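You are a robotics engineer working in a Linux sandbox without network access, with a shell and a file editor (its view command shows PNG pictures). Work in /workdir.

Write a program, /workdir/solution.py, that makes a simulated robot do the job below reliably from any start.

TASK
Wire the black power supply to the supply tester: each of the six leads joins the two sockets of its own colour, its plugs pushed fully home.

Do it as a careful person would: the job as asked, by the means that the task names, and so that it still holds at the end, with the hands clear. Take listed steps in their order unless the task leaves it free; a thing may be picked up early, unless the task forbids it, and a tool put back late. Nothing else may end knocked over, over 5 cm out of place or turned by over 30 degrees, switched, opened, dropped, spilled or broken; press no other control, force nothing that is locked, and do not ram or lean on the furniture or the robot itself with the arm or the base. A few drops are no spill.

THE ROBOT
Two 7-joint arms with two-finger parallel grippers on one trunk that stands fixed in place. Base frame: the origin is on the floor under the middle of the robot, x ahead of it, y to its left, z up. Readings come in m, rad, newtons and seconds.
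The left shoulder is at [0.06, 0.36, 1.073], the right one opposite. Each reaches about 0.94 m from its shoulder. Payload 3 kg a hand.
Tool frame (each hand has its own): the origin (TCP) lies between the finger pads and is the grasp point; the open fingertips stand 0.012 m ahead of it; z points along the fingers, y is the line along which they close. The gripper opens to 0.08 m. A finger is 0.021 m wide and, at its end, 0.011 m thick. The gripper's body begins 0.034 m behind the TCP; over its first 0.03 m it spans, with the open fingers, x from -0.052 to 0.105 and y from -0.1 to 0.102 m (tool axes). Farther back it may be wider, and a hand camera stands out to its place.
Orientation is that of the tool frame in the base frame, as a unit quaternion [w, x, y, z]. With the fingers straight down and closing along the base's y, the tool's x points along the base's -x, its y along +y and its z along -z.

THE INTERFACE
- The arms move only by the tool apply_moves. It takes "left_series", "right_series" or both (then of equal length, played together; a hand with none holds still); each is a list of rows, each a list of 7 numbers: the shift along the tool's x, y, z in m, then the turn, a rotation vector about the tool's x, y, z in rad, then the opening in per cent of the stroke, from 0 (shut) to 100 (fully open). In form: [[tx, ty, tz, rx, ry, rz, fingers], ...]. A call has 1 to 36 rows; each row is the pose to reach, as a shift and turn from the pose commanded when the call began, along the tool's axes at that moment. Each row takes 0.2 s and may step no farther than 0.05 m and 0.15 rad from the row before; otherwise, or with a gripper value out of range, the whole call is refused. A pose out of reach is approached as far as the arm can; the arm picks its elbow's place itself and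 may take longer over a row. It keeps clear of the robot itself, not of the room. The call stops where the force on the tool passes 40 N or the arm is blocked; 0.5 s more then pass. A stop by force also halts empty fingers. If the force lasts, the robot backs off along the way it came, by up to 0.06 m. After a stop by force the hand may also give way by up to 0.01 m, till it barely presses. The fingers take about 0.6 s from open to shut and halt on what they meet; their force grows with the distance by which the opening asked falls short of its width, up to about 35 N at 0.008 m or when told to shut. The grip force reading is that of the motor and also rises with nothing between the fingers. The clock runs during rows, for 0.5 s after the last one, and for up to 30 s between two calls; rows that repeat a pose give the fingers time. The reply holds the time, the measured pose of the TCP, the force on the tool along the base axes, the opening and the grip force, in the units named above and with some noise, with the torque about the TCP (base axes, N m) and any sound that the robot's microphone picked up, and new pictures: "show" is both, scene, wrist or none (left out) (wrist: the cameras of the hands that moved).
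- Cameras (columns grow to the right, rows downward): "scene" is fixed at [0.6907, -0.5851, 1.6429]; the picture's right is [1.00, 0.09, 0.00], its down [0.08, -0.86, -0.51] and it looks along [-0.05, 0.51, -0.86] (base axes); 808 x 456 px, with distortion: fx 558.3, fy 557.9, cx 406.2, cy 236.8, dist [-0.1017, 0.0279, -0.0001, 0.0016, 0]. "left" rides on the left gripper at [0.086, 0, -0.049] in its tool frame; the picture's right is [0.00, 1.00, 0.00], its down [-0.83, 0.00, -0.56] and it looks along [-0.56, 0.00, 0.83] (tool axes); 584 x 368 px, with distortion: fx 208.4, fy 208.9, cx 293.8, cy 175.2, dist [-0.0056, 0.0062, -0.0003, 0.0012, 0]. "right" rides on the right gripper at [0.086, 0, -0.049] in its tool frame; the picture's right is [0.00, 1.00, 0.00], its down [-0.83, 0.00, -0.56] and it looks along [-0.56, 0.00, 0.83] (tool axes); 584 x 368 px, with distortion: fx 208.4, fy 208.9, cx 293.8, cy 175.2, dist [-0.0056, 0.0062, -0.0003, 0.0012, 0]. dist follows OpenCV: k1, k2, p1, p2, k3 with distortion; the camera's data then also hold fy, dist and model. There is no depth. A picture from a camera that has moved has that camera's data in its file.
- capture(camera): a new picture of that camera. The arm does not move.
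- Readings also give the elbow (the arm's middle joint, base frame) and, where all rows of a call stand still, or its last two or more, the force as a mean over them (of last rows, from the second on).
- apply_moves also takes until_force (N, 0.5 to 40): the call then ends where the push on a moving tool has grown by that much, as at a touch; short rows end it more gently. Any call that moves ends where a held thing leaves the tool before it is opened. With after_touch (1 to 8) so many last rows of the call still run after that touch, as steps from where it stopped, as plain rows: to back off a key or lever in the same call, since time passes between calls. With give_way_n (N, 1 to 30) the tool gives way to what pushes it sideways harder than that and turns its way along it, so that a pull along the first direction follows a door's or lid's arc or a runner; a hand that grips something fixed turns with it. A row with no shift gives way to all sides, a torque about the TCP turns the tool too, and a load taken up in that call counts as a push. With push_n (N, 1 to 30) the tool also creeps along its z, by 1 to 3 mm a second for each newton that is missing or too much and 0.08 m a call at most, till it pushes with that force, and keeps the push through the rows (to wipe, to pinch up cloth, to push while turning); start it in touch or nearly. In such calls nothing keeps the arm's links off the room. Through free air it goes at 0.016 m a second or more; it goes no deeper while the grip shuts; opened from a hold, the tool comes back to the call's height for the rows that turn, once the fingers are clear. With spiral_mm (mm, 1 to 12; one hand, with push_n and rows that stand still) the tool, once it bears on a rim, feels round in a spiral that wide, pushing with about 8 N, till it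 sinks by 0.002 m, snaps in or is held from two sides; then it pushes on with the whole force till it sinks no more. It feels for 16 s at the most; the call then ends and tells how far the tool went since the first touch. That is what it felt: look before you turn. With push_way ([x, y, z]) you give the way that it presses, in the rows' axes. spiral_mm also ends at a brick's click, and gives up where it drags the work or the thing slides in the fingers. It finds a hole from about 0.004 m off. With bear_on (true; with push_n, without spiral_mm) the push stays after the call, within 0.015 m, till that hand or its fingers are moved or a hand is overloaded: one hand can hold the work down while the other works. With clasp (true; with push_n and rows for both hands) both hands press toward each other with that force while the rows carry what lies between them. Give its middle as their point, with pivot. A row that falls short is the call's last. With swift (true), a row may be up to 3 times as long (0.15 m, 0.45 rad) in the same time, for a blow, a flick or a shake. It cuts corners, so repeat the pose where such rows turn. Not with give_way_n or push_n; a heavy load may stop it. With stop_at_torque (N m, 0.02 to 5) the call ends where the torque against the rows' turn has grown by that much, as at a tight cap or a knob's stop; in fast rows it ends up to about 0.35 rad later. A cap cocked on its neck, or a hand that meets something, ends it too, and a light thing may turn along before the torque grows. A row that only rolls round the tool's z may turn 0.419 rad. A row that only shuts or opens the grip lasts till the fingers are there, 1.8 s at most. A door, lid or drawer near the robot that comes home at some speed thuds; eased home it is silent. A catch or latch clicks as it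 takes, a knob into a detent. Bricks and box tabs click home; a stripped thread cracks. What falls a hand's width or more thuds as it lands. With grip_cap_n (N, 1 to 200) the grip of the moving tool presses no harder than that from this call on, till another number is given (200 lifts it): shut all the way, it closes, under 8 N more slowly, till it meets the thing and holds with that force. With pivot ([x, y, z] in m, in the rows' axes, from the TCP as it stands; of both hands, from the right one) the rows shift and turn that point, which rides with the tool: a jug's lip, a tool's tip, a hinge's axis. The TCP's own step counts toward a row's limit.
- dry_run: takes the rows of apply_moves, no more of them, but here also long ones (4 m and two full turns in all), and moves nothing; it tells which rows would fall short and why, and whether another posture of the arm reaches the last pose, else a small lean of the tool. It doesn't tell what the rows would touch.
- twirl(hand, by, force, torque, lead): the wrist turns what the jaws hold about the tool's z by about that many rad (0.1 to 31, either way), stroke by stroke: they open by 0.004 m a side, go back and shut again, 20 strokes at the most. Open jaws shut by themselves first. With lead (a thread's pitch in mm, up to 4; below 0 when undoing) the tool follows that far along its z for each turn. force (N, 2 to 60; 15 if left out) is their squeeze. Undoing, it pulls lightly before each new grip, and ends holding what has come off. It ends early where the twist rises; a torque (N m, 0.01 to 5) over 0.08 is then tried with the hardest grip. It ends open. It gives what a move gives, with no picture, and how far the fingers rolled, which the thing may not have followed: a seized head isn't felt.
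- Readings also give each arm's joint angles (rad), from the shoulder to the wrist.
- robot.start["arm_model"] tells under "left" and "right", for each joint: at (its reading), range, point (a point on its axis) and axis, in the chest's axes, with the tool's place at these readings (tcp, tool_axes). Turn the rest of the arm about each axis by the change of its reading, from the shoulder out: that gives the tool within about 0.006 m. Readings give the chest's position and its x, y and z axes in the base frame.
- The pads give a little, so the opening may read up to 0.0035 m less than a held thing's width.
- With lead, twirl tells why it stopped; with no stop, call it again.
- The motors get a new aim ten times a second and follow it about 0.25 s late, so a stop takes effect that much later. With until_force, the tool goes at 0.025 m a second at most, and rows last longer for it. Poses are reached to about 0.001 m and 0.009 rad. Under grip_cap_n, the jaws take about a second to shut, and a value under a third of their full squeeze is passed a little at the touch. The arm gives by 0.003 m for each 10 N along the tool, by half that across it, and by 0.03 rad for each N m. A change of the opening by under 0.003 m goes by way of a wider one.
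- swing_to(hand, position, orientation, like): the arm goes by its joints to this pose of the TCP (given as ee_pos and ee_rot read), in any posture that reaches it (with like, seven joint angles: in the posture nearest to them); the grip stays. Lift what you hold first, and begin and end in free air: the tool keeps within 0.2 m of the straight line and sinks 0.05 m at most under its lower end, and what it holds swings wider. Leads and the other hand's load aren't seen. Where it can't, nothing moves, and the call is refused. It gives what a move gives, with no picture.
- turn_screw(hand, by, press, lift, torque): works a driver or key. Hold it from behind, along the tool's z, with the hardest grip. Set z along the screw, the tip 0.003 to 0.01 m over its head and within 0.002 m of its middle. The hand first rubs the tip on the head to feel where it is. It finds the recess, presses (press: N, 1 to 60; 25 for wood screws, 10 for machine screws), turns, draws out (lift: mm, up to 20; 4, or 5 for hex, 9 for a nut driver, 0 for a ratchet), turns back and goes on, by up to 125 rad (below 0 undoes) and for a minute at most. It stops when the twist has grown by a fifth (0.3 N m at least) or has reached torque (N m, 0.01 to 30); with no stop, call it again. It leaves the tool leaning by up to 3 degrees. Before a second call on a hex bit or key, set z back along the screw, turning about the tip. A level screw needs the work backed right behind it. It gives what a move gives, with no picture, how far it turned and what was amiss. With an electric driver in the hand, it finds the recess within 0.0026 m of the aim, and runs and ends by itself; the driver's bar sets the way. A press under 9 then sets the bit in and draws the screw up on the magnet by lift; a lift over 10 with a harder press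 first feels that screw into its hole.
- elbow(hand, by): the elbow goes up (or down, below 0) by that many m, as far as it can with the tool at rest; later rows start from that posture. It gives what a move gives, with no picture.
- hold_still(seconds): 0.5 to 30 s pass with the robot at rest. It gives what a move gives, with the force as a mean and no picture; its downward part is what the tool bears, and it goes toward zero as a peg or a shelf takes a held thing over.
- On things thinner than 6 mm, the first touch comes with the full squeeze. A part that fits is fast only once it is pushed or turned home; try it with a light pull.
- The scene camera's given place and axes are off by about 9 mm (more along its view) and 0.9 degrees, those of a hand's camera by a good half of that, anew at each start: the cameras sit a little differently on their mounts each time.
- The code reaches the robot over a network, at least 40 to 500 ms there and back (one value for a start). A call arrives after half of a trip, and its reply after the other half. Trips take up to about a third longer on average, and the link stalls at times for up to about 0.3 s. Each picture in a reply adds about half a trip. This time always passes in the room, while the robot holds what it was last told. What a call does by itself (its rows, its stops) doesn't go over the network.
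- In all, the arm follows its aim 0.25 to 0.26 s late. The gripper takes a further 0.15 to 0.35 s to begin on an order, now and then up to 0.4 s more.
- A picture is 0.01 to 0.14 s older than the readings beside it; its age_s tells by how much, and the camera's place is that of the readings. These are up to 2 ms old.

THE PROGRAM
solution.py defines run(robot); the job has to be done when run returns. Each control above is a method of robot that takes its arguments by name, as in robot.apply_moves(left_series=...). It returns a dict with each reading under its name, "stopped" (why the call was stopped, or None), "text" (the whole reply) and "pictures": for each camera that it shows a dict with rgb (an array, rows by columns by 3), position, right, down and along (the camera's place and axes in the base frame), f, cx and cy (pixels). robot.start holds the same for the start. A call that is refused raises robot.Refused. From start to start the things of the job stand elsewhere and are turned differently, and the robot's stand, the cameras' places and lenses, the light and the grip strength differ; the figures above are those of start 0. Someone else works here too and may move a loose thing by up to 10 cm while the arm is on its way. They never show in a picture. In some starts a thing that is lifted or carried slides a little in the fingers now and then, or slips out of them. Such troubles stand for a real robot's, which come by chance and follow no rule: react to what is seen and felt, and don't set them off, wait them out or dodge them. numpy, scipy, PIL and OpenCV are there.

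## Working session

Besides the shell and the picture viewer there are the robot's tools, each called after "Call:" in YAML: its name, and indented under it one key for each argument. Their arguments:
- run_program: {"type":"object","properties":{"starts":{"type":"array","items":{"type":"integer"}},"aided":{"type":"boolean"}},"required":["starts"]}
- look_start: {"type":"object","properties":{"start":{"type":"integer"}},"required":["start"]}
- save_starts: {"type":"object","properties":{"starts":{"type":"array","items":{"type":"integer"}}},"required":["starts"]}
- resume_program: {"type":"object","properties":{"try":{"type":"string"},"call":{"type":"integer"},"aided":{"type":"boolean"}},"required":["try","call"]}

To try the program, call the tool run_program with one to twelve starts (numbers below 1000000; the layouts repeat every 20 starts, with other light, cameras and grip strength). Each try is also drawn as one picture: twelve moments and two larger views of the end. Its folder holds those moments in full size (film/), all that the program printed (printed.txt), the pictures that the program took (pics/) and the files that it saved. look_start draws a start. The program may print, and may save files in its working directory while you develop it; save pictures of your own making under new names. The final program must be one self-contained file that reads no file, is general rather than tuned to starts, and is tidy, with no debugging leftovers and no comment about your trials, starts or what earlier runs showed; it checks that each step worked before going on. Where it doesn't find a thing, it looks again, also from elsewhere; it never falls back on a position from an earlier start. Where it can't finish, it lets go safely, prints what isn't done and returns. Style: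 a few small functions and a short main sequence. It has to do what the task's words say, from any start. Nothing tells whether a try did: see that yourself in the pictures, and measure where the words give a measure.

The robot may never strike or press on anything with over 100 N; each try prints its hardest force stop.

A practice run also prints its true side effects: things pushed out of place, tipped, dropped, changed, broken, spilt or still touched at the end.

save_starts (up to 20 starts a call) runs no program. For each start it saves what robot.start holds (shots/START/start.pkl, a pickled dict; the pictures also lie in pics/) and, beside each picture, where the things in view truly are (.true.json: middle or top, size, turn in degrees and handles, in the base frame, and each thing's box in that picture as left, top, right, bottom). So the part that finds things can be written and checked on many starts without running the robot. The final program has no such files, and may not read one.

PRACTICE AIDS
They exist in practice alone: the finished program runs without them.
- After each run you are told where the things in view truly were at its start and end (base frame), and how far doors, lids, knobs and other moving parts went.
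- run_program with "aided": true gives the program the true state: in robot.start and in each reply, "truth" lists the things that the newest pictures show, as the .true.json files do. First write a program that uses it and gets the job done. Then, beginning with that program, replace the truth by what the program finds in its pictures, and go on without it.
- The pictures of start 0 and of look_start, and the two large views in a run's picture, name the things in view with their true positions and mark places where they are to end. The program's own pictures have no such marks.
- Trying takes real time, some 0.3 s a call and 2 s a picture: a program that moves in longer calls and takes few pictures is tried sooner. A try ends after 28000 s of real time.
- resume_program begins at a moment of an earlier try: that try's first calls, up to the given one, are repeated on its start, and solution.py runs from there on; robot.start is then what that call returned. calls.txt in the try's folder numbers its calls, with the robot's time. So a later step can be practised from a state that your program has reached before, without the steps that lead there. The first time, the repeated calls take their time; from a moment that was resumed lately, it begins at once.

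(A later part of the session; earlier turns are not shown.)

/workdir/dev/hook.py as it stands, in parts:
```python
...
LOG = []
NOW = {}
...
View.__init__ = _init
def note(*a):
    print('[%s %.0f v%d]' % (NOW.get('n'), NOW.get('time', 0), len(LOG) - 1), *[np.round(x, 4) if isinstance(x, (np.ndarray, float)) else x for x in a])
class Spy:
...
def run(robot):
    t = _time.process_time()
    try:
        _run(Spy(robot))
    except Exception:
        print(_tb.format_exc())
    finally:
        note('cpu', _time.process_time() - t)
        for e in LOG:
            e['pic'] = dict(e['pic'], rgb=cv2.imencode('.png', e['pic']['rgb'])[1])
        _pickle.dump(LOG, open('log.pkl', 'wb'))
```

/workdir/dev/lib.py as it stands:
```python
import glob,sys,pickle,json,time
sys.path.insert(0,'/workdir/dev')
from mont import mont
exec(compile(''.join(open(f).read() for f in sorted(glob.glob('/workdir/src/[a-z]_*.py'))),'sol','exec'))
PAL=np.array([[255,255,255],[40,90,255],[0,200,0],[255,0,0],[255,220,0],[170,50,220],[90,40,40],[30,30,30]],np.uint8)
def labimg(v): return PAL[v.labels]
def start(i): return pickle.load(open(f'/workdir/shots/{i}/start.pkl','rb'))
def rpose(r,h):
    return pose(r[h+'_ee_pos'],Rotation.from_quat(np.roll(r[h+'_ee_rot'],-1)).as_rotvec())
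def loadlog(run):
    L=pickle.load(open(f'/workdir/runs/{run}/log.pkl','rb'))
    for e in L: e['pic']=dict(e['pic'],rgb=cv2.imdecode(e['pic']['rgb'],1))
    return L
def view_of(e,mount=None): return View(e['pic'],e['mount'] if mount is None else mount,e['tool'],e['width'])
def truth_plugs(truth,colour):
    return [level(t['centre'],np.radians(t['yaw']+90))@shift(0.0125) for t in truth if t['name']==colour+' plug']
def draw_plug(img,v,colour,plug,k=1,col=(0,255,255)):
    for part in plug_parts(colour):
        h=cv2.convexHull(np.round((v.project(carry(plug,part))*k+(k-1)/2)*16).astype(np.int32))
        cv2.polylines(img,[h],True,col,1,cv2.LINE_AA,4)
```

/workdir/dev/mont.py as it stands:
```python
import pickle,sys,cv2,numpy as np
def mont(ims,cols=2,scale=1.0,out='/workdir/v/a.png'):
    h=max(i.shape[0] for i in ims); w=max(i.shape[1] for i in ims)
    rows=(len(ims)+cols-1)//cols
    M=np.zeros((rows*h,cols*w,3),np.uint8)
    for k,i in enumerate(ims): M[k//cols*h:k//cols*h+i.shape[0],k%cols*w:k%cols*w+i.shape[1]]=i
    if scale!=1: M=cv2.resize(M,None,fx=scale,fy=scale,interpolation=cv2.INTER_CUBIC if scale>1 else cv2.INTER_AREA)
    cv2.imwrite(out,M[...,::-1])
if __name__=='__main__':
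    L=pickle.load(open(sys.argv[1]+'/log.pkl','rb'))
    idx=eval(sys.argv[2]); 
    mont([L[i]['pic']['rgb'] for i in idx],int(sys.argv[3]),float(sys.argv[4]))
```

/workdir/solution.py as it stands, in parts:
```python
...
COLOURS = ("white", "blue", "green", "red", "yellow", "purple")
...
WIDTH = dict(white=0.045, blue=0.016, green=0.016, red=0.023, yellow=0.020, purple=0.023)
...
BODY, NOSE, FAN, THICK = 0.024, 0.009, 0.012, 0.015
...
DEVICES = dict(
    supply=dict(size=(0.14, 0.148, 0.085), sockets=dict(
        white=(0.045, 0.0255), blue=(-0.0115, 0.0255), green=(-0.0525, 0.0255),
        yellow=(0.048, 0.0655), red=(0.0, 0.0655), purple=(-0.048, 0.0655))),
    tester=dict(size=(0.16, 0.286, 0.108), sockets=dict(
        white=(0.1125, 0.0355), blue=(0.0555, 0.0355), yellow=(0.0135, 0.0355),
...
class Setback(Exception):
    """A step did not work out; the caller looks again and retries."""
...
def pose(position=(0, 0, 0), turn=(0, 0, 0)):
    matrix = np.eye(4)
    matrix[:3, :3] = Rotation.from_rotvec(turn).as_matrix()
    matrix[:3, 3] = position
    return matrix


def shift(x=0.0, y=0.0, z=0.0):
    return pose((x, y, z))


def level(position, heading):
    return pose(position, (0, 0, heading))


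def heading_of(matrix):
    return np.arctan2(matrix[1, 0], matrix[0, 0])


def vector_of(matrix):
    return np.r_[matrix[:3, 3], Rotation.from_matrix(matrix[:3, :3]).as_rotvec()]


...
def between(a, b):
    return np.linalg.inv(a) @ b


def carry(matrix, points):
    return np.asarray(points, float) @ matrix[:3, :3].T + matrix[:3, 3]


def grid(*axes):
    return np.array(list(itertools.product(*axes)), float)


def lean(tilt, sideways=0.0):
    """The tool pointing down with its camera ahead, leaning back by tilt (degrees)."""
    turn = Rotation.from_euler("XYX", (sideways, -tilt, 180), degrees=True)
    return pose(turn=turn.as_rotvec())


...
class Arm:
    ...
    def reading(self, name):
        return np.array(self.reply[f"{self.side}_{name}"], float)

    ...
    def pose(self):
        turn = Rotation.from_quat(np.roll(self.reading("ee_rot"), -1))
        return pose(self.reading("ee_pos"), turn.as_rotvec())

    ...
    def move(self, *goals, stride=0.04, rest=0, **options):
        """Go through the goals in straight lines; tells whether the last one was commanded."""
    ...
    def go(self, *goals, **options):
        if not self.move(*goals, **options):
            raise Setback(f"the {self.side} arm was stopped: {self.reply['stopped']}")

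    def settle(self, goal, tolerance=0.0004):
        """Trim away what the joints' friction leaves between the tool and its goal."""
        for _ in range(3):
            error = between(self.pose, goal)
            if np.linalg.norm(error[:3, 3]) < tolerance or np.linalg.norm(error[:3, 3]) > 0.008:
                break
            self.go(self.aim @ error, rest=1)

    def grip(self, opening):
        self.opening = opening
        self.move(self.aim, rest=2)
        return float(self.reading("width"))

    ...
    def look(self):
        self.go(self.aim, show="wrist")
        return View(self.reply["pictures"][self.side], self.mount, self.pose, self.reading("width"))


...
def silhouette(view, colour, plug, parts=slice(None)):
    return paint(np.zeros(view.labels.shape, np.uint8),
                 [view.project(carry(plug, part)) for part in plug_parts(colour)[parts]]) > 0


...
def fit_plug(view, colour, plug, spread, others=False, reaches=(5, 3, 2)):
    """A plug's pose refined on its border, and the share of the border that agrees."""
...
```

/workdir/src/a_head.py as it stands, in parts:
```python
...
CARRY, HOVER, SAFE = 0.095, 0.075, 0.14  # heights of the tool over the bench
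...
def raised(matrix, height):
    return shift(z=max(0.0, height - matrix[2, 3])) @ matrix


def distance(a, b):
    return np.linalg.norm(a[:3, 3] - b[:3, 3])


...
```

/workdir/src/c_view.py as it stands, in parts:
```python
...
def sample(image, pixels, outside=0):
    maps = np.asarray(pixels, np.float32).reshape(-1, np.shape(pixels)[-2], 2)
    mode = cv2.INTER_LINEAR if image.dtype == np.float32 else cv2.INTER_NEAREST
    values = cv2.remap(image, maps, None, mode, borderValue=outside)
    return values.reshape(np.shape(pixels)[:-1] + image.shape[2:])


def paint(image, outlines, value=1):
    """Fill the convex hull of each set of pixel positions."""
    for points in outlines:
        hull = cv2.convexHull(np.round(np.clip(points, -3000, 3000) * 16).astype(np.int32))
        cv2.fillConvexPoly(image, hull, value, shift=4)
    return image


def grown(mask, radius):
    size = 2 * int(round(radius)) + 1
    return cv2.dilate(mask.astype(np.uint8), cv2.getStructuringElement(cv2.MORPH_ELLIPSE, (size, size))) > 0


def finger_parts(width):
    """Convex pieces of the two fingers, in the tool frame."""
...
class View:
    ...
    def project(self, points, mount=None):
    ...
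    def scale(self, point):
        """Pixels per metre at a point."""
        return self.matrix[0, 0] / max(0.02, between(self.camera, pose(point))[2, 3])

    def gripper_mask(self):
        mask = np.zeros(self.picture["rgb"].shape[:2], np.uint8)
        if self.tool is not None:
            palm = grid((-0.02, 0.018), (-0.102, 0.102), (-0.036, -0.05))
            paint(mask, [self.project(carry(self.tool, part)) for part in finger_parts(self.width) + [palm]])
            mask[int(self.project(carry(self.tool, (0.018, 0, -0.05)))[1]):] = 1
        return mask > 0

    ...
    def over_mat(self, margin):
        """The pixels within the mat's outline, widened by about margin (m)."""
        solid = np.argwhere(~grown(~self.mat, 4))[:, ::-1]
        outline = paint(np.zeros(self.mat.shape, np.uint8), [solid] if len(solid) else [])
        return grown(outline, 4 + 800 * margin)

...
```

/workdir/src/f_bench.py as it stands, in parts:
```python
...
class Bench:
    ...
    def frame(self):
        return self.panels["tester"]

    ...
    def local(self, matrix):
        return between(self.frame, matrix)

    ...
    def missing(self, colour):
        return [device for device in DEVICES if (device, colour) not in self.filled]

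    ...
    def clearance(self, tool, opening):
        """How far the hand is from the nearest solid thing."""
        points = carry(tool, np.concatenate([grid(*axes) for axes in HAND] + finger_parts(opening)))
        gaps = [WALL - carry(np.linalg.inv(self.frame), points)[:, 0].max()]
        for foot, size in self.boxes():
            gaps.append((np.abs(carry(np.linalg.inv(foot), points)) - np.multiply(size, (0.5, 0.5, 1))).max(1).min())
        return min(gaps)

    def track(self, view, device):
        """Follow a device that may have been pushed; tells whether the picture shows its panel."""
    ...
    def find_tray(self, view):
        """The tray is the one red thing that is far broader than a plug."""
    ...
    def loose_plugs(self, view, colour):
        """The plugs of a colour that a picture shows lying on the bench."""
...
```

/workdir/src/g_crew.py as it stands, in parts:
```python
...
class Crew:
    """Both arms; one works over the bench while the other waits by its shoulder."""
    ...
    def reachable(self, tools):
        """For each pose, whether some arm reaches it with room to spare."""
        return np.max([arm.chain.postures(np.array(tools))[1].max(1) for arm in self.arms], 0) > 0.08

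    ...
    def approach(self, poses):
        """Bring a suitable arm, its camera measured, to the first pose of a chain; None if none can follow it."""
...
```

View /workdir/v/a.png

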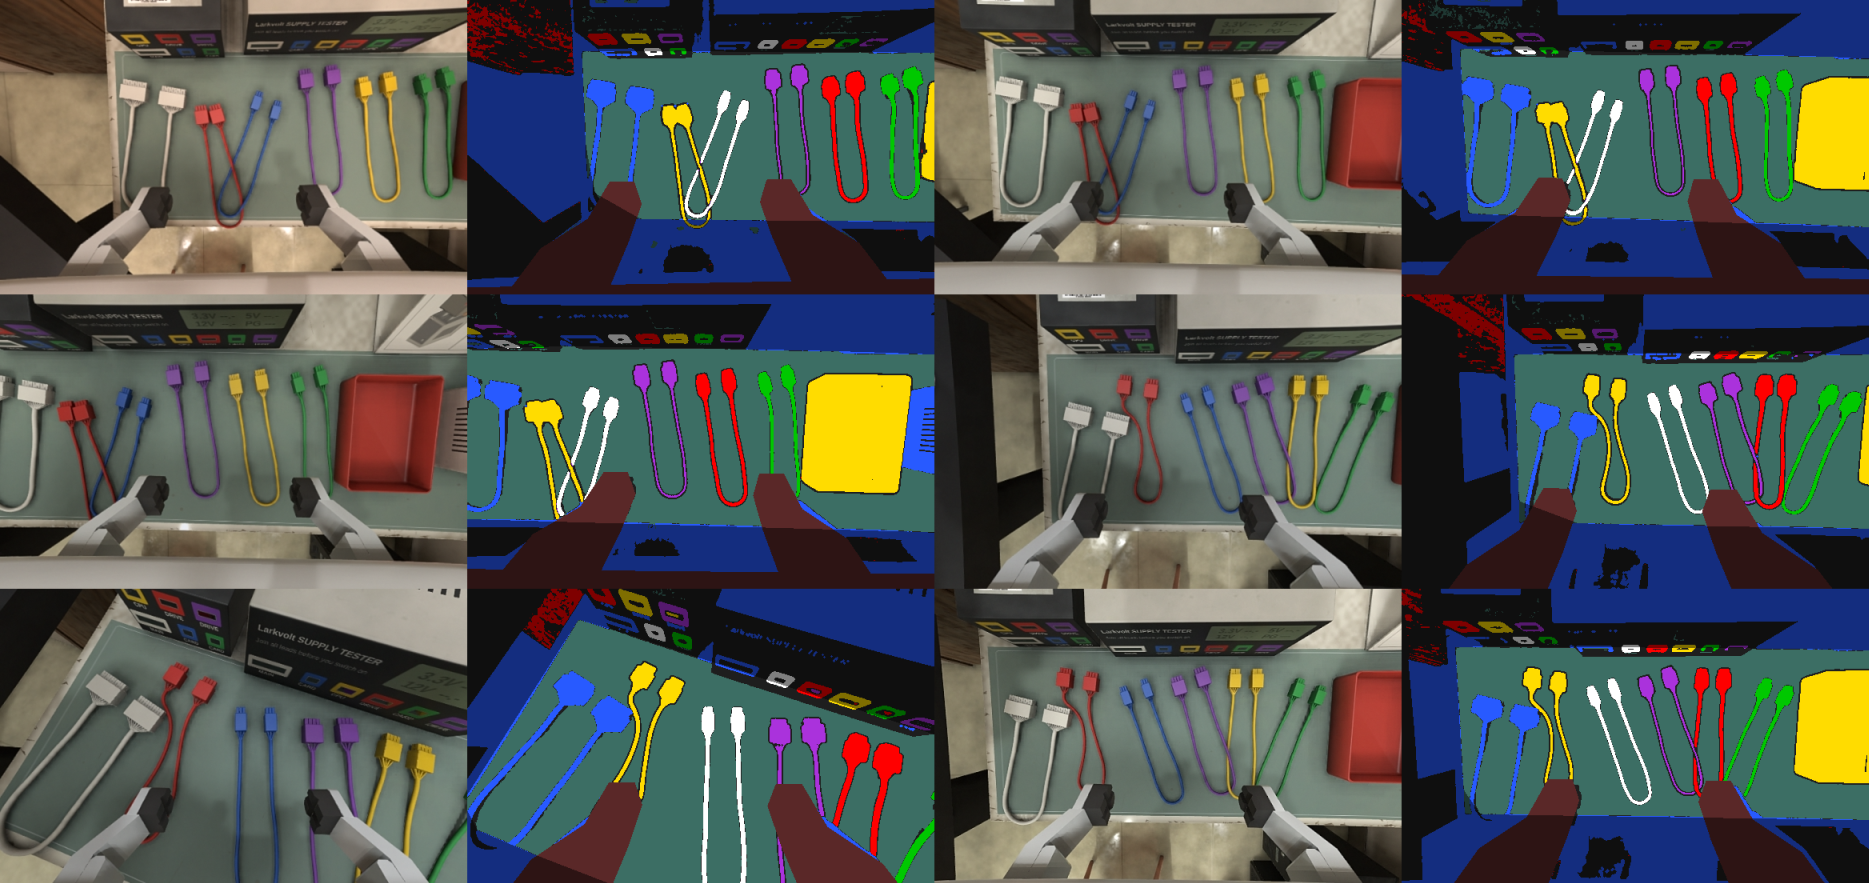

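```bash
cd /workdir; python3 - <<'E'
p='/workdir/dev/lib.py'; s=open(p).read()
s=s.replace("PAL=np.array([[255,255,255],[40,90,255],[0,200,0],[255,0,0],[255,220,0],[170,50,220],[90,40,40],[30,30,30]],np.uint8)",
"PAL=np.array([dict(white=[255,255,255],blue=[40,90,255],green=[0,200,0],red=[255,0,0],yellow=[255,220,0],purple=[170,50,220])[c] for c in COLOURS]+[[90,40,40],[30,30,30]],np.uint8)\ndef note(*a): print(*a)\ndef truth_error(*a): return ''")
open(p,'w').write(s)
p='/workdir/src/c_view.py'; s=open(p).read()
s=s.replace('''            paint(mask, [self.project(carry(self.tool, part)) for part in finger_parts(self.width) + [palm]])
''','''            parts = finger_parts(self.width) + finger_parts(self.width + 0.006) + [palm]
            paint(mask, [self.project(carry(self.tool, part)) for part in parts])
''')
s=s.replace("(0.018, 0, -0.05)))[1]):] = 1","(0.018, 0, -0.036)))[1]) - 3:] = 1")
s=s.replace("            palm = grid((-0.02, 0.018), (-0.102, 0.102), (-0.036, -0.05))\n","").replace(" + [palm]\n","\n")
open(p,'w').write(s)
p='/workdir/dev/hook.py'; s=open(p).read()
s=s.replace("def note(*a):\n    print('[%s %.0f v%d]' % (NOW.get('n'), NOW.get('time', 0), len(LOG) - 1), *[np.round(x, 4) if isinstance(x, (np.ndarray, float)) else x for x in a])",
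"""np.set_printoptions(suppress=True, linewidth=200)
NOTES = []
def note(*a):
    NOTES.append(' '.join(map(str, ['[%s %.0f v%d]' % (NOW.get('n'), NOW.get('time', 0), len(LOG) - 1), *[np.round(x, 4) if isinstance(x, (np.ndarray, float, np.floating)) else x for x in a]])))
def truth_error(colour, plug):
    T = [t for t in NOW.get('truth') or [] if t['name'] == colour + ' plug']
    if not T: return ''
    t = min(T, key=lambda t: np.linalg.norm(t['centre'] - plug[:3, 3]))
    e = vector_of(between(level(t['centre'], np.radians(t['yaw'] + 90)) @ shift(0.0125), plug))
    return 'err %s %.0f tilt %s' % ((e[:3] * 1000).round(1), np.degrees(e[5]), t['tilt'])""")
s=s.replace("        print(_tb.format_exc())","        print(_tb.format_exc()); note(_tb.format_exc())")
s=s.replace("        _pickle.dump(LOG, open('log.pkl', 'wb'))","        _pickle.dump(LOG, open('log.pkl', 'wb'))\n        open('notes.txt', 'w').write('\\n'.join(NOTES) + '\\n')")
open(p,'w').write(s)
E
cat > src/h_grasp.py <<'E'
# ---------------------------------------------------------------- grasps

def grip_on(tilt):
    """The tool in the frame of the plug that it holds."""
    return shift(-0.0165, 0, 0.008) @ lean(tilt)


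def crowding(view, bench, tool, inner, opening, own):
    """The share of the fingers' landing places and closing sweep that other things take up."""
    sweep = np.arange(inner, opening / 2 + 0.012, 0.001)
    taken = (view.labels >= 0) & ~own & (view.over_mat(0) | ~view.mask("white"))
    shares = []
    for side in (1, -1):
        spots = carry(tool, grid(np.linspace(-0.0105, 0.0105, 12), side * sweep, (0.0, 0.01)))
        spots[:, 2] = bench.height + 0.006
        shares.append(sample(taken.astype(np.uint8), view.project(spots)).mean())
    return max(shares)


def clear_tilts(bench, colour, plug, room=0.002):
    return [tilt for tilt in (30, 35, 40) if bench.clearance(plug @ grip_on(tilt), WIDTH[colour] + 0.01) > room]


def free_opening(view, bench, colour, plug, tilt):
    """The widest useful opening with which the fingers come down freely beside a plug, if any."""
    own = grown(silhouette(view, colour, plug), 0.002 * view.scale(plug[:3, 3]))
    for opening in WIDTH[colour] + np.array([0.014, 0.01, 0.006]):
        if crowding(view, bench, plug @ grip_on(tilt), WIDTH[colour] / 2 - 0.004, opening, own) < 0.04:
            return opening


def carry_route(bench, colour, device, plug, tilt):
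    """The poses that the tool goes through from above a plug to its socket."""
    tool, socket = plug @ grip_on(tilt), bench.socket(device, colour)
    above = raised(tool, bench.height + CARRY)
    return [above, tool, above, sighting_pose(bench, socket), socket @ grip_on(tilt)]


def sighting_pose(bench, socket):
    """Where the camera sees both a socket and the plug in the hand."""
    return raised(socket @ shift(-0.115) @ lean(42), bench.height + CARRY)


def trace_cable(view, bench, colour, plug):
    """Poses along the cable behind a plug, 1 cm apart, as far as it can be followed."""
    mask = cv2.GaussianBlur(np.float32(view.mask(colour)), (0, 0), 1)
    spot, trail = plug @ shift(-BODY - FAN, 0, -0.003), []
    turns, ray = np.radians(np.arange(-30, 31, 5)), grid(-np.arange(0.004, 0.025, 0.002), (0,), (0,))
    while len(trail) < 16:
        spots = [spot @ level((0, 0, 0), turn) for turn in turns]
        evidence = sample(mask, view.project([carry(s, ray) for s in spots])).mean(1) - 0.15 * np.abs(turns)
        if evidence.max() < 0.2:
            break
        spot = spots[np.argmax(evidence)] @ shift(-0.01)
        trail.append(spot)
    return trail


def cable_opening(view, bench, colour, tool):
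    """The widest useful opening with which the fingers come down freely beside a cable, if any."""
    for opening in (0.024, 0.018, 0.013):
        middle = carry(tool, grid((-0.016, 0.016), (-opening / 2, opening / 2), (0.0, 0.012)))
        middle[:, 2] = bench.height + 0.006
        own = (paint(np.zeros(view.labels.shape, np.uint8), [view.project(middle)]) > 0) & grown(view.mask(colour), 1)
        if crowding(view, bench, tool, 0.0, opening, own) < 0.04:
            return opening


def cable_grasps(view, bench, colour, plug, chance):
    """Tool poses that can pinch the cable behind a plug, the most promising first."""
    options = []
    for k, spot in enumerate(trace_cable(view, bench, colour, plug)):
        for turn, tilt in itertools.product((0, -25, 25, -45, 45), (30, 15, 0)):
            tool = level((*spot[:2, 3], bench.height), heading_of(spot) + np.radians(turn)) @ lean(tilt)
            tool = shift(z=-carry(tool, (-0.0105, 0, 0.012))[2] + bench.height) @ tool @ shift(0.0001 * tilt, 0, 0)
            tool[:2, 3] -= (carry(tool, (-0.0002 * tilt, 0, 0.01)) - spot[:3, 3])[:2]
            options.append((0.01 * abs(k - 0.7) + 0.0006 * abs(turn) + 0.0004 * abs(tilt - 20) + chance(), tool))
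    tools = [tool for _, tool in sorted(options, key=lambda option: option[0])]
    return [tool for tool in tools if bench.clearance(tool, 0.024) > 0.003]


def resting_places(view, bench, colour, plug, chance):
    """Free places for a plug from which it is easily picked up, the nearest first."""
    here, options = bench.local(plug), []
    own = grown(view.mask(colour), 1) & grown(silhouette(view, colour, plug), 3)
    taken = np.float32((view.labels >= 0) & ~own) * np.where(view.mask(colour), 0.5, 1).astype(np.float32)
    patch = grid(np.arange(-0.04, 0.012, 0.003), np.linspace(-1, 1, 21) * (WIDTH[colour] / 2 + 0.022), (0,))
    for x, y, turn in grid(np.arange(-0.2, -0.06, 0.01), np.arange(-0.2, 0.33, 0.01), np.radians((-30, -15, 0, 15, 30))):
        place = level((x, y, THICK / 2), turn)
        if 0.02 < distance(place, here) < 0.2:
            twist = abs(vector_of(between(here, place))[5])
            crowd = sample(taken, view.project(carry(bench.frame @ place, patch)), 1).mean()
            options.append((distance(place, here) + 0.03 * twist + 0.02 * abs(turn) + crowd + chance(), bench.frame @ place))
    places = [place for _, place in sorted(options, key=lambda option: option[0])]
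    return [place for place in places[:400] if 30 in clear_tilts(bench, colour, place, 0.012)]


E
cat > src/i_steps.py <<'E'
# ---------------------------------------------------------------- steps

def survey(crew, colour):
    """Look over the bench, from several places if need be, for the loose plugs of a colour."""
    bench, best = crew.bench, (None, [])
    near = (0.02, 0.15) if crew.active is crew.arms[1] else (0.15, 0.02)
    for x, y, z in ((-0.17, near[0], 0.2), (-0.17, near[1], 0.2), (-0.23, -0.08, 0.16), (-0.23, 0.24, 0.16), (-0.1, 0.1, 0.25)):
        arm = crew.approach([bench.frame @ shift(x, y, z) @ lean(30)])
        if arm is None:
            continue
        view = arm.look()
        bench.find_tray(view)
        for device in DEVICES:
            bench.track(view, device)
        plugs = bench.loose_plugs(view, colour)
        if len(plugs) > len(best[1]):
            best = view, plugs
        if len(plugs) == len(bench.missing(colour)):
            break
    if not best[1]:
        raise Setback(f"no loose {colour} plug is to be seen")
    return best


def next_move(bench, colour, plugs):
    """Which plug goes to which device next: a short move that leaves the lead uncrossed."""
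    plugs = sorted(plugs, key=lambda plug: -bench.local(plug)[1, 3])

    def cost(move):
        k, device = move
        crossed = len(plugs) > 1 and device != ("supply", "tester")[k]
        hemmed = not clear_tilts(bench, colour, plugs[k])
        return distance(plugs[k], bench.socket(device, colour)) + 0.1 * crossed + 0.05 * hemmed

    k, device = min(itertools.product(range(len(plugs)), bench.missing(colour)), key=cost)
    return plugs[k], device


def pinch(arm, tool, opening):
    """Lower the fingers to a grasp on the bench and shut them; returns the width."""
    arm.opening = opening
    over = shift(z=0.022) @ tool
    arm.go(raised(over, arm.aim[2, 3]))
    arm.go(over, until_force=6)
    arm.settle(over)
    arm.move(shift(z=-0.022) @ arm.aim, stride=0.003, until_force=6)
    note("pinch", opening, vector_of(between(tool, arm.pose)), arm.pose[2, 3], arm.reading("ft_force"))
    if arm.pose[2, 3] > tool[2, 3] + 0.003:
        raise Setback("the fingers came down on something")
    return arm.grip(0)


def release(arm, margin, *way_out):
    arm.grip(float(arm.reading("width")) + 2 * margin)
    arm.go(*way_out)
    arm.opening = 0.08


def lay_down(arm, bench, tool):
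    """Carry what the fingers hold low over the bench, put it down and let go."""
    lift = max(arm.aim[2, 3], tool[2, 3] + 0.02)
    if arm.move(raised(arm.aim, lift), raised(tool, lift), until_force=10):
        note("laid")
    arm.move(shift(z=tool[2, 3] + 0.001 - arm.aim[2, 3]) @ arm.aim, until_force=5)
    release(arm, 0.005, raised(arm.aim, bench.height + CARRY))


def centre_on_cable(view, colour, tool, height):
    """The grasp shifted across the cable to where a new picture shows it."""
    offsets = np.arange(-0.01, 0.0101, 0.0005)
    spots = carry(tool, grid((-0.007, -0.004, -0.001), offsets, (0.01,)))
    spots[:, 2] = height + 0.004
    hits = sample(np.float32(view.mask(colour)), view.project(spots)).reshape(3, -1).mean(0)
    if hits.sum() < 4:
        raise Setback(f"the {colour} cable is no longer where it was")
    return tool @ shift(0, np.average(offsets, weights=hits))


def relocate(crew, view, colour, device, plug, chance):
    """Draw a plug that cannot be picked where it lies to a better place, by its cable."""
    bench = crew.bench
    places = resting_places(view, bench, colour, plug, chance)[:60]
    places = list(itertools.compress(places, crew.reachable([p @ shift(0.02) @ grip_on(30) for p in places]))) if places else []
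    tools = cable_grasps(view, bench, colour, plug, chance)
    tools = list(itertools.compress(tools, crew.reachable(tools))) if tools else []
    note("relocate", len(places), len(tools))
    tools = (tool for tool in tools if cable_opening(view, bench, colour, tool))
    for tool in itertools.islice(tools, 8):
        ends = (place @ between(plug, tool) for place in places)
        end = next((end for end in ends if bench.clearance(end, 0.016) > 0.004), None)
        arm = end is not None and crew.approach([shift(z=HOVER) @ tool, tool, end])
        if arm:
            note("  cable", vector_of(bench.local(tool @ lean(0))), "to", vector_of(bench.local(end @ between(tool, plug))))
            view = arm.look()
            tool = centre_on_cable(view, colour, tool, bench.height)
            opening = cable_opening(view, bench, colour, tool) or 0.013
            width = pinch(arm, tool, opening)
            note("  width", width)
            if not 0.001 < width < 0.009:
                raise Setback(f"the fingers missed the {colour} cable")
            return lay_down(arm, bench, end)
    raise Setback(f"the {colour} lead offers no hold")


def pick(crew, view, colour, device, plug):
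    """Take hold of a plug; returns the arm and the plug's pose in its hand, or else the newest sight of it."""
    bench = crew.bench
    for tilt in clear_tilts(bench, colour, plug):
        arm = crew.approach(carry_route(bench, colour, device, plug, tilt))
        if arm:
            break
    else:
        return None, view, plug
    view = arm.look()
    seen = min(bench.loose_plugs(view, colour), key=lambda other: distance(other, plug), default=None)
    if seen is None or distance(seen, plug) > 0.015 or abs(vector_of(between(plug, seen))[5]) > 0.4:
        raise Setback(f"the {colour} plug is not where it was")
    tilt = min((other for other in clear_tilts(bench, colour, seen) if other >= tilt), default=None)
    opening = tilt and free_opening(view, bench, colour, seen, tilt)
    if not opening:
        return None, view, seen
    width = pinch(arm, seen @ grip_on(tilt), opening)
    note("  width", width, WIDTH[colour], tilt)
    if not -0.003 < width - WIDTH[colour] < 0.0005:
        raise Setback(f"the fingers closed to {width:.4f} m on the {colour} plug")
    held = between(arm.pose, seen)
    return arm, view, shift(held[0, 3], 0, held[2, 3]) @ np.linalg.inv(lean(tilt))


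def check_hold(view, colour, held):
    """The plug's pose in the hand as a picture shows it."""
    plug, share = fit_plug(view, colour, view.tool @ held, (0.002, 0.002, 0.002, 0.01, 0.08, 0.02), reaches=(8, 4, 2))
    change = vector_of(between(view.tool @ held, plug))
    note("hold", share, (change[:3] * 1000).round(1), np.degrees(change[3:]).round(1), truth_error(colour, view.tool @ held))
    return held


def push_home(arm, bench, colour, device, held, search):
    """Set the plug before its socket, feel for the opening and push; tells whether it latched."""
    socket = bench.socket(device, colour)
    ready = socket @ shift(-NOSE - 0.004) @ np.linalg.inv(held)
    over = pose(-0.004 * socket[:3, 0]) @ ready
    arm.go(raised(over, arm.aim[2, 3]), over, until_force=8)
    arm.go(ready)
    arm.settle(ready)
    note("ready", vector_of(between(socket, arm.pose @ held)), arm.reading("ft_force"))
    way = (socket[:3, 0] @ arm.aim[:3, :3]).tolist()
    arm.move(arm.aim, rest=3, push_n=20, push_way=way, spiral_mm=search)
    latched = "snap" in str(arm.reply.get("heard"))
    note("pushed", latched, vector_of(between(socket, arm.pose @ held)), arm.reading("ft_force"))
    return latched


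def plug_in(crew, arm, colour, device, held):
    """Carry a held plug to its socket and push it home."""
    bench = crew.bench
    arm.go(raised(arm.aim, bench.height + CARRY), until_force=10)
    for search in (4, 6):
        view = arm.look(sighting_pose(bench, bench.socket(device, colour)), until_force=12)
        note("sight", arm.reading("ft_force"), arm.reading("width"))
        if abs(view.width - WIDTH[colour]) > 0.004:
            raise Setback(f"the {colour} plug slipped out of the fingers")
        held = check_hold(view, colour, held)
        if not bench.track(view, device):
            raise Setback(f"the {device}'s sockets cannot be made out")
        if push_home(arm, bench, colour, device, held, search):
            socket = bench.socket(device, colour)
            bench.panels[device] = bench.panels[device] @ shift(between(socket, arm.pose @ held)[0, 3])
            bench.filled.add((device, colour))
            back = pose(-0.008 * socket[:3, 0]) @ arm.aim
            return release(arm, 0.003, raised(back, bench.height + SAFE))
        back = pose(-0.02 * bench.frame[:3, 0]) @ arm.aim
        arm.go(back, raised(back, bench.height + CARRY), until_force=12)
    raise Setback(f"the {colour} plug does not latch in the {device}")


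def let_go(crew):
    """Put down whatever the working hand holds and lift it clear."""
    arm, bench = crew.active, crew.bench
    if arm and arm.opening == 0:
        x, y = bench.local(arm.aim)[:2, 3]
        tool = bench.frame @ shift(min(x, -0.11), y, THICK / 2) @ grip_on(30)
        lay_down(arm, bench, tool)
    elif arm:
        arm.move(raised(arm.aim, bench.height + SAFE))
        arm.opening = 0.08


def wire(crew, colour):
    """Join both plugs of a lead to their sockets, looking again after every setback."""
    bench, setbacks = crew.bench, 0
    dice = np.random.default_rng(len(bench.filled))
    for _ in range(10):
        if not bench.missing(colour):
            return
        try:
            view, plugs = survey(crew, colour)
            plug, device = next_move(bench, colour, plugs)
            note("MOVE", colour, device, vector_of(bench.local(plug))[[0, 1, 5]])
            arm, view, plug = pick(crew, view, colour, device, plug)
            if arm:
                plug_in(crew, arm, colour, device, plug)
            else:
                relocate(crew, view, colour, device, plug, lambda: 0.01 * setbacks * dice.random())
        except Setback as setback:
            note("SETBACK", setback)
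            print(f"Trying again: {setback}.")
            setbacks += 1
            let_go(crew)


def run(robot):
    crew = Crew(robot)
    for colour in COLOURS:
        wire(crew, colour)
    crew.approach([crew.bench.frame @ shift(-0.17, 0.1, 0.2) @ lean(30)]).look()
    print(sorted(crew.bench.filled))
E
sed -i 's/for colour in COLOURS:\n        wire/X/' src/i_steps.py
dev/mk; sed -i 's/^    for colour in COLOURS:$/    for colour in COLOURS[:3]:/; s/for _ in range(10):/for _ in range(5):/' solution.py; grep -n "COLOURS\[:3\]" solution.py; python3 -c "import solution"
```

```text
1110:    for colour in COLOURS[:3]:
```

Call:
run_program:
  starts: [0]
  aided: true

```text
start 0: the program ran to its end; ended at 433 s after 173 calls; force stops 0; side effects: none; picture: runs/006_start0/film.png
truly, at the start (base frame, m): white lead middle [0.411, 0.011, 0.744]; white plug middle [0.492, 0.112, 0.747], turned -54.0 degrees; white plug middle [0.533, 0.056, 0.747], turned -54.0 degrees; red lead middle [0.492, -0.114, 0.745]; red plug middle [0.549, -0.003, 0.747], turned -36.0 degrees; red plug middle [0.57, -0.021, 0.748], turned -29.0 degrees; blue lead middle [0.533, -0.125, 0.745]; blue plug middle [0.636, -0.053, 0.747], turned -64.0 degrees; blue plug middle [0.648, -0.089, 0.747], turned -61.0 degrees; purple lead middle [0.671, -0.201, 0.743]; purple plug middle [0.725, -0.088, 0.747], turned -36.0 degrees; purple plug middle [0.763, -0.116, 0.747], turned -36.0 degrees; yellow lead middle [0.739, -0.285, 0.743]; yellow plug middle [0.789, -0.171, 0.747], turned -34.0 degrees; yellow plug middle [0.826, -0.195, 0.747], turned -34.0 degrees; green lead middle [0.817, -0.351, 0.743]
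truly, at the end (base frame, m): white lead middle [0.45, -0.007, 0.748]; white plug middle [0.52, 0.098, 0.765], turned -41.0 degrees; white plug middle [0.503, 0.097, 0.747], turned -15.0 degrees; red lead middle [0.523, -0.106, 0.744]; red plug middle [0.515, 0.02, 0.747], turned -5.0 degrees; red plug middle [0.538, 0.013, 0.747], turned -8.0 degrees; blue lead middle [0.588, -0.08, 0.757]; blue plug middle [0.566, 0.064, 0.766], turned -40.0 degrees; blue plug middle [0.736, -0.045, 0.776], turned -44.0 degrees; purple lead middle [0.671, -0.201, 0.743]; purple plug middle [0.725, -0.088, 0.747], turned -36.0 degrees; purple plug middle [0.763, -0.116, 0.747], turned -36.0 degrees; yellow lead middle [0.739, -0.285, 0.743]; yellow plug middle [0.789, -0.171, 0.747], turned -34.0 degrees; yellow plug middle [0.826, -0.195, 0.747], turned -34.0 degrees; green lead middle [0.817, -0.351, 0.743]
Trying again: no loose white plug is to be seen.
Trying again: no loose white plug is to be seen.
Trying again: no loose white plug is to be seen.
Trying again: the green lead offers no hold.
Trying again: the green lead offers no hold.
Trying again: the green lead offers no hold.
Trying again: the green lead offers no hold.
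Trying again: the green lead offers no hold.
[('supply', 'blue'), ('supply', 'white'), ('tester', 'blue')]
```

```bash
cd /workdir; grep -v "track\|travel" runs/006_start0/notes.txt | cut -c1-190 | head -90; tail -1 runs/006_start0/notes.txt
```

```text
[14 27 v7] mount left 5 [ 0.0008  0.0048 -0.007   0.0057  0.0053  0.0143] 0.1849 [array([ 0.785 , -0.0746,  0.7409,  0.8104]), array([0.5998, 0.0971, 0.7409, 0.8047])]
[16 37 v8] plug blue 0.8799 0.8261 [-0.092   0.0853  0.0072 -0.0718  0.0047 -0.344 ] err [ 0.6 -0.1  1.1] -2 tilt 90
[16 37 v8] plug blue 0.8712 0.989 [-0.075   0.1185  0.0073 -0.0687  0.0095 -0.3799] err [-0.1  0.1  1.2] -1 tilt 90
[16 37 v8] MOVE blue tester [-0.092   0.0853 -0.3439]
[18 42 v9] plug blue 0.8937 0.9158 [-0.0933  0.0859  0.0066 -0.0189 -0.0795 -0.296 ] err [-0.8  0.1  0.5] 0 tilt 90
[18 42 v9] plug blue 0.8421 0.8681 [-0.0758  0.1192  0.0069  0.072  -0.1084 -0.3563] err [-1.   0.5  0.8] -0 tilt 90
[24 56 v9] pinch 0.03 [-0.0003  0.0005  0.0005  0.0001 -0.0053 -0.002 ] 0.7558 [-0.6  0.3  0. ]
[25 58 v9]   width 0.0147 0.016 30
[28 66 v10] sight [ 1.3 -0.6  0.1] 0.0147
[28 66 v10] hold 0.7963 [ 0.8 -0.2 -1.4] [ 0.  -3.3 -0.7] err [-0.9 -0.3  2.7] -1 tilt 103
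[33 78 v10] ready [-0.0133  0.0013  0.0002 -0.     -0.0022 -0.0027] [0.2 0.2 0.2]
[34 82 v10]    apply_moves snap stopped in row 4 (left hand): it sank and bears again, or is held from two sides; the commanded pose is now th ['the left tool went since the first touch: [0.
[34 82 v10] pushed True [-0.0005  0.0006  0.0002 -0.0009  0.0229 -0.0016] [-1.8  2.8 -0.2]
[38 90 v11] plug blue 0.8915 1.0 [-0.0384  0.1495  0.0073 -0.0412 -0.0142  0.1186] err [ 0.2 -0.3  1.2] -1 tilt 90
[38 90 v11] MOVE blue supply [-0.0384  0.1495  0.1188]
[40 95 v12] plug blue 0.9298 0.7835 [-0.0392  0.1493  0.0066  0.0053 -0.0606  0.1522] err [-0.6 -0.4  0.5] 1 tilt 90
[46 108 v12] pinch 0.03 [ 0.0006  0.0008  0.0002 -0.0112  0.0021 -0.0023] 0.7566 [ 0.2 -0.7  0.6]
[47 110 v12]   width 0.0148 0.016 40
[50 121 v13] sight [0.3 0.4 0.8] 0.0148
[50 121 v13] hold 0.7959 [-0.2 -0.  -3.1] [ 0.2 -5.8 -0.4] err [-0.2 -0.3  0.8] -0 tilt 92
[55 134 v13] ready [-0.0138 -0.0002 -0.     -0.0011  0.0001 -0.0033] [ 0.4  0.  -0.3]
[56 140 v13]    apply_moves snap stopped in row 4 (left hand): it sank and bears again, or is held from two sides; the commanded pose is now th ['the left tool went since the first touch: [0
[56 140 v13] pushed True [ 0.0106 -0.0018  0.0006  0.0102  0.0275  0.0109] [-1.8 -0.5  0.2]
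[60 148 v14] plug white 0.8729 0.6964 [-0.0674  0.2752  0.0072 -0.0583 -0.048  -0.129 ] err [0.6 0.6 1. ] 1 tilt 90
[60 148 v14] plug white 0.8719 0.9375 [-0.0558  0.3392  0.0075 -0.1513 -0.0553 -0.1997] err [1.  1.7 1.4] -1 tilt 90
[60 148 v14] MOVE white supply [-0.0558  0.3392 -0.1951]
[62 154 v15] plug white 0.9194 0.9609 [-0.0571  0.3375  0.0071 -0.0133 -0.0487 -0.1821] err [ 0.1 -0.2  1. ] -0 tilt 90
[62 154 v15] plug white 0.8359 0.7458 [-0.0689  0.2732  0.0061  0.0744 -0.0666 -0.138 ] err [-0.6 -1.5 -0.1] 0 tilt 90
[68 167 v15] pinch 0.059 [-0.0006  0.0008 -0.0002 -0.0081 -0.0033 -0.0003] 0.7563 [-1.1 -0.6  0.1]
[69 170 v15]   width 0.0438 0.045 30
[72 178 v16] sight [ 0.6  0.1 -0.1] 0.0438
[72 178 v16] hold 0.6264 [ 0.4 -0.2  0.2] [ 0.1 -7.6  0.3] err [-0.7 -0.2  3.6] -0 tilt 102
[77 191 v16] ready [-0.0116 -0.0001  0.0006 -0.0053 -0.0031 -0.0016] [ 0.4 -0.2 -1.5]
[78 194 v16]    apply_moves snap stopped in row 4 (left hand): it sank and bears again, or is held from two sides; the commanded pose is now th ['the left tool went since the first touch: [0
[78 194 v16] pushed True [ 0.0027  0.0015  0.0005 -0.0003  0.0117 -0.0131] [-1.9 -1.   0.5]
[100 248 v22] mount right 5 [ 0.0051  0.0046 -0.0106 -0.0013 -0.0077 -0.0069] 0.1781 [array([ 0.7863, -0.0741,  0.7409,  0.8057]), array([0.6107, 0.1062, 0.7409, 0.7863])]
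[112 284 v26] SETBACK no loose white plug is to be seen
[121 304 v30] plug white 0.5117 0.8235 [-0.005   0.3132  0.0071  0.0358 -0.052   0.3941] err [ 2.4 -1.8  1. ] -0 tilt 90
[121 304 v30] MOVE white tester [-0.005   0.3132  0.3935]
[121 304 v30] relocate 60 179
[122 310 v30]   cable [-0.0473  0.2957  0.0171  0.103  -0.5168  0.3845] to [-0.06    0.32    0.0075 -0.      0.      0.2618]
[129 324 v31] pinch 0.024 [-0.0003 -0.0008 -0.0004  0.0011  0.0018  0.0002] 0.7582 [-0.7  0.8  0.9]
[130 325 v31]   width 0.006
[131 330 v31] laid
[144 360 v36] SETBACK no loose white plug is to be seen
[155 387 v41] SETBACK no loose white plug is to be seen
[158 392 v42] plug green 0.8074 0.9643 [-0.0504 -0.1719  0.0071 -0.0735 -0.019   0.2807] 
[158 392 v42] plug green 0.552 0.8072 [-0.0394 -0.2093  0.0072 -0.0245 -0.0231  0.3024] 
[158 392 v42] MOVE green tester [-0.0394 -0.2093  0.3026]
[158 392 v42] relocate 6 0
[158 392 v42] SETBACK the green lead offers no hold
[161 400 v43] plug green 0.8086 0.9518 [-0.0503 -0.1718  0.0071 -0.0718 -0.0207  0.2929] 
[161 400 v43] plug green 0.5365 0.7654 [-0.0395 -0.2094  0.0072 -0.0242 -0.0168  0.2851] 
[161 400 v43] MOVE green tester [-0.0395 -0.2094  0.2853]
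[161 400 v43] relocate 9 0
[161 400 v43] SETBACK the green lead offers no hold
[164 408 v44] plug green 0.8106 0.9639 [-0.0503 -0.1719  0.0071 -0.0718 -0.0168  0.2849] 
[164 408 v44] plug green 0.539 0.8795 [-0.0394 -0.2097  0.0072 -0.0335  0.0199  0.2479] 
[164 408 v44] MOVE green tester [-0.0394 -0.2097  0.2476]
[164 408 v44] relocate 7 0
[164 408 v44] SETBACK the green lead offers no hold
[167 416 v45] plug green 0.8141 0.9529 [-0.0502 -0.1719  0.0071 -0.0685 -0.0192  0.2744] 
[167 416 v45] plug green 0.6014 0.8795 [-0.0391 -0.2093  0.0072 -0.0236 -0.0333  0.313 ] 
[167 416 v45] MOVE green tester [-0.0391 -0.2093  0.3134]
[167 416 v45] relocate 6 0
[167 416 v45] SETBACK the green lead offers no hold
[170 424 v46] plug green 0.8057 0.9524 [-0.0507 -0.1717  0.0072 -0.0681 -0.0123  0.2627] 
[170 424 v46] plug green 0.6649 0.9512 [-0.0394 -0.2093  0.0071 -0.0223 -0.0377  0.3092] 
[170 424 v46] MOVE green tester [-0.0394 -0.2093  0.3097]
[170 424 v46] relocate 9 0
[170 424 v46] SETBACK the green lead offers no hold
[173 432 v47] cpu 69.417
[173 432 v47] cpu 69.417
```

View /workdir/runs/006_start0/film.png

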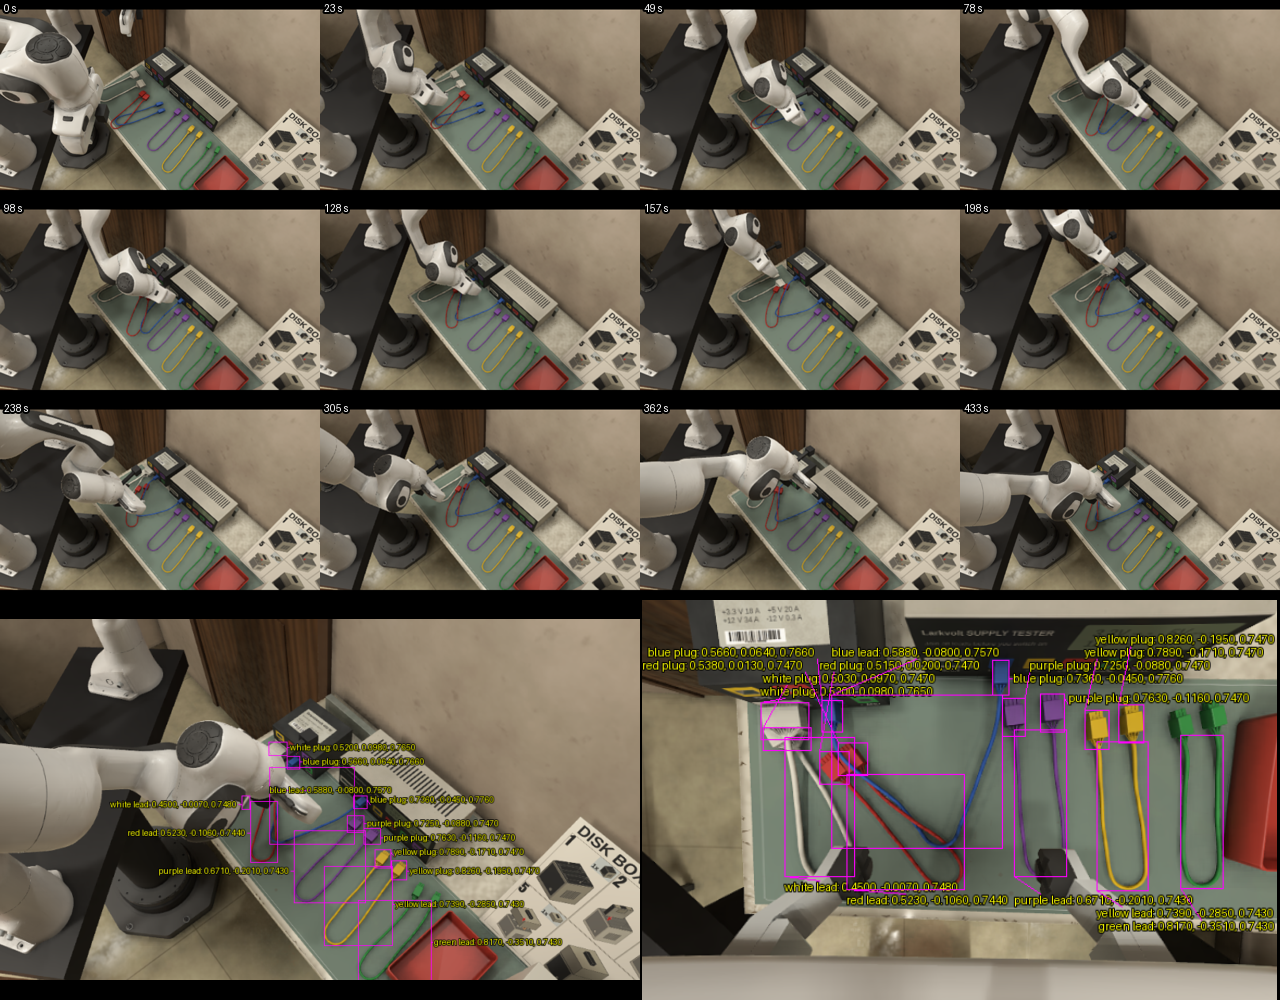

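```bash
cd /workdir; cat > dev/show.py <<'E'
from lib import *
L=loadlog(sys.argv[1]); idx=eval(sys.argv[2]); ims=[]
for i in idx:
    im=L[i]['pic']['rgb'].copy(); cv2.putText(im,'v%d c%s'%(i,L[i]['call']),(5,20),0,0.6,(0,255,255),2); ims.append(im)
    if len(sys.argv)>5: ims.append(labimg(view_of(L[i])))
mont(ims,int(sys.argv[3]),float(sys.argv[4]))
E
python3 dev/show.py 006_start0 "[9,10,11,13,14,15,16,17,30,31,32,42]" 3 1
```

```text
(no output)
```

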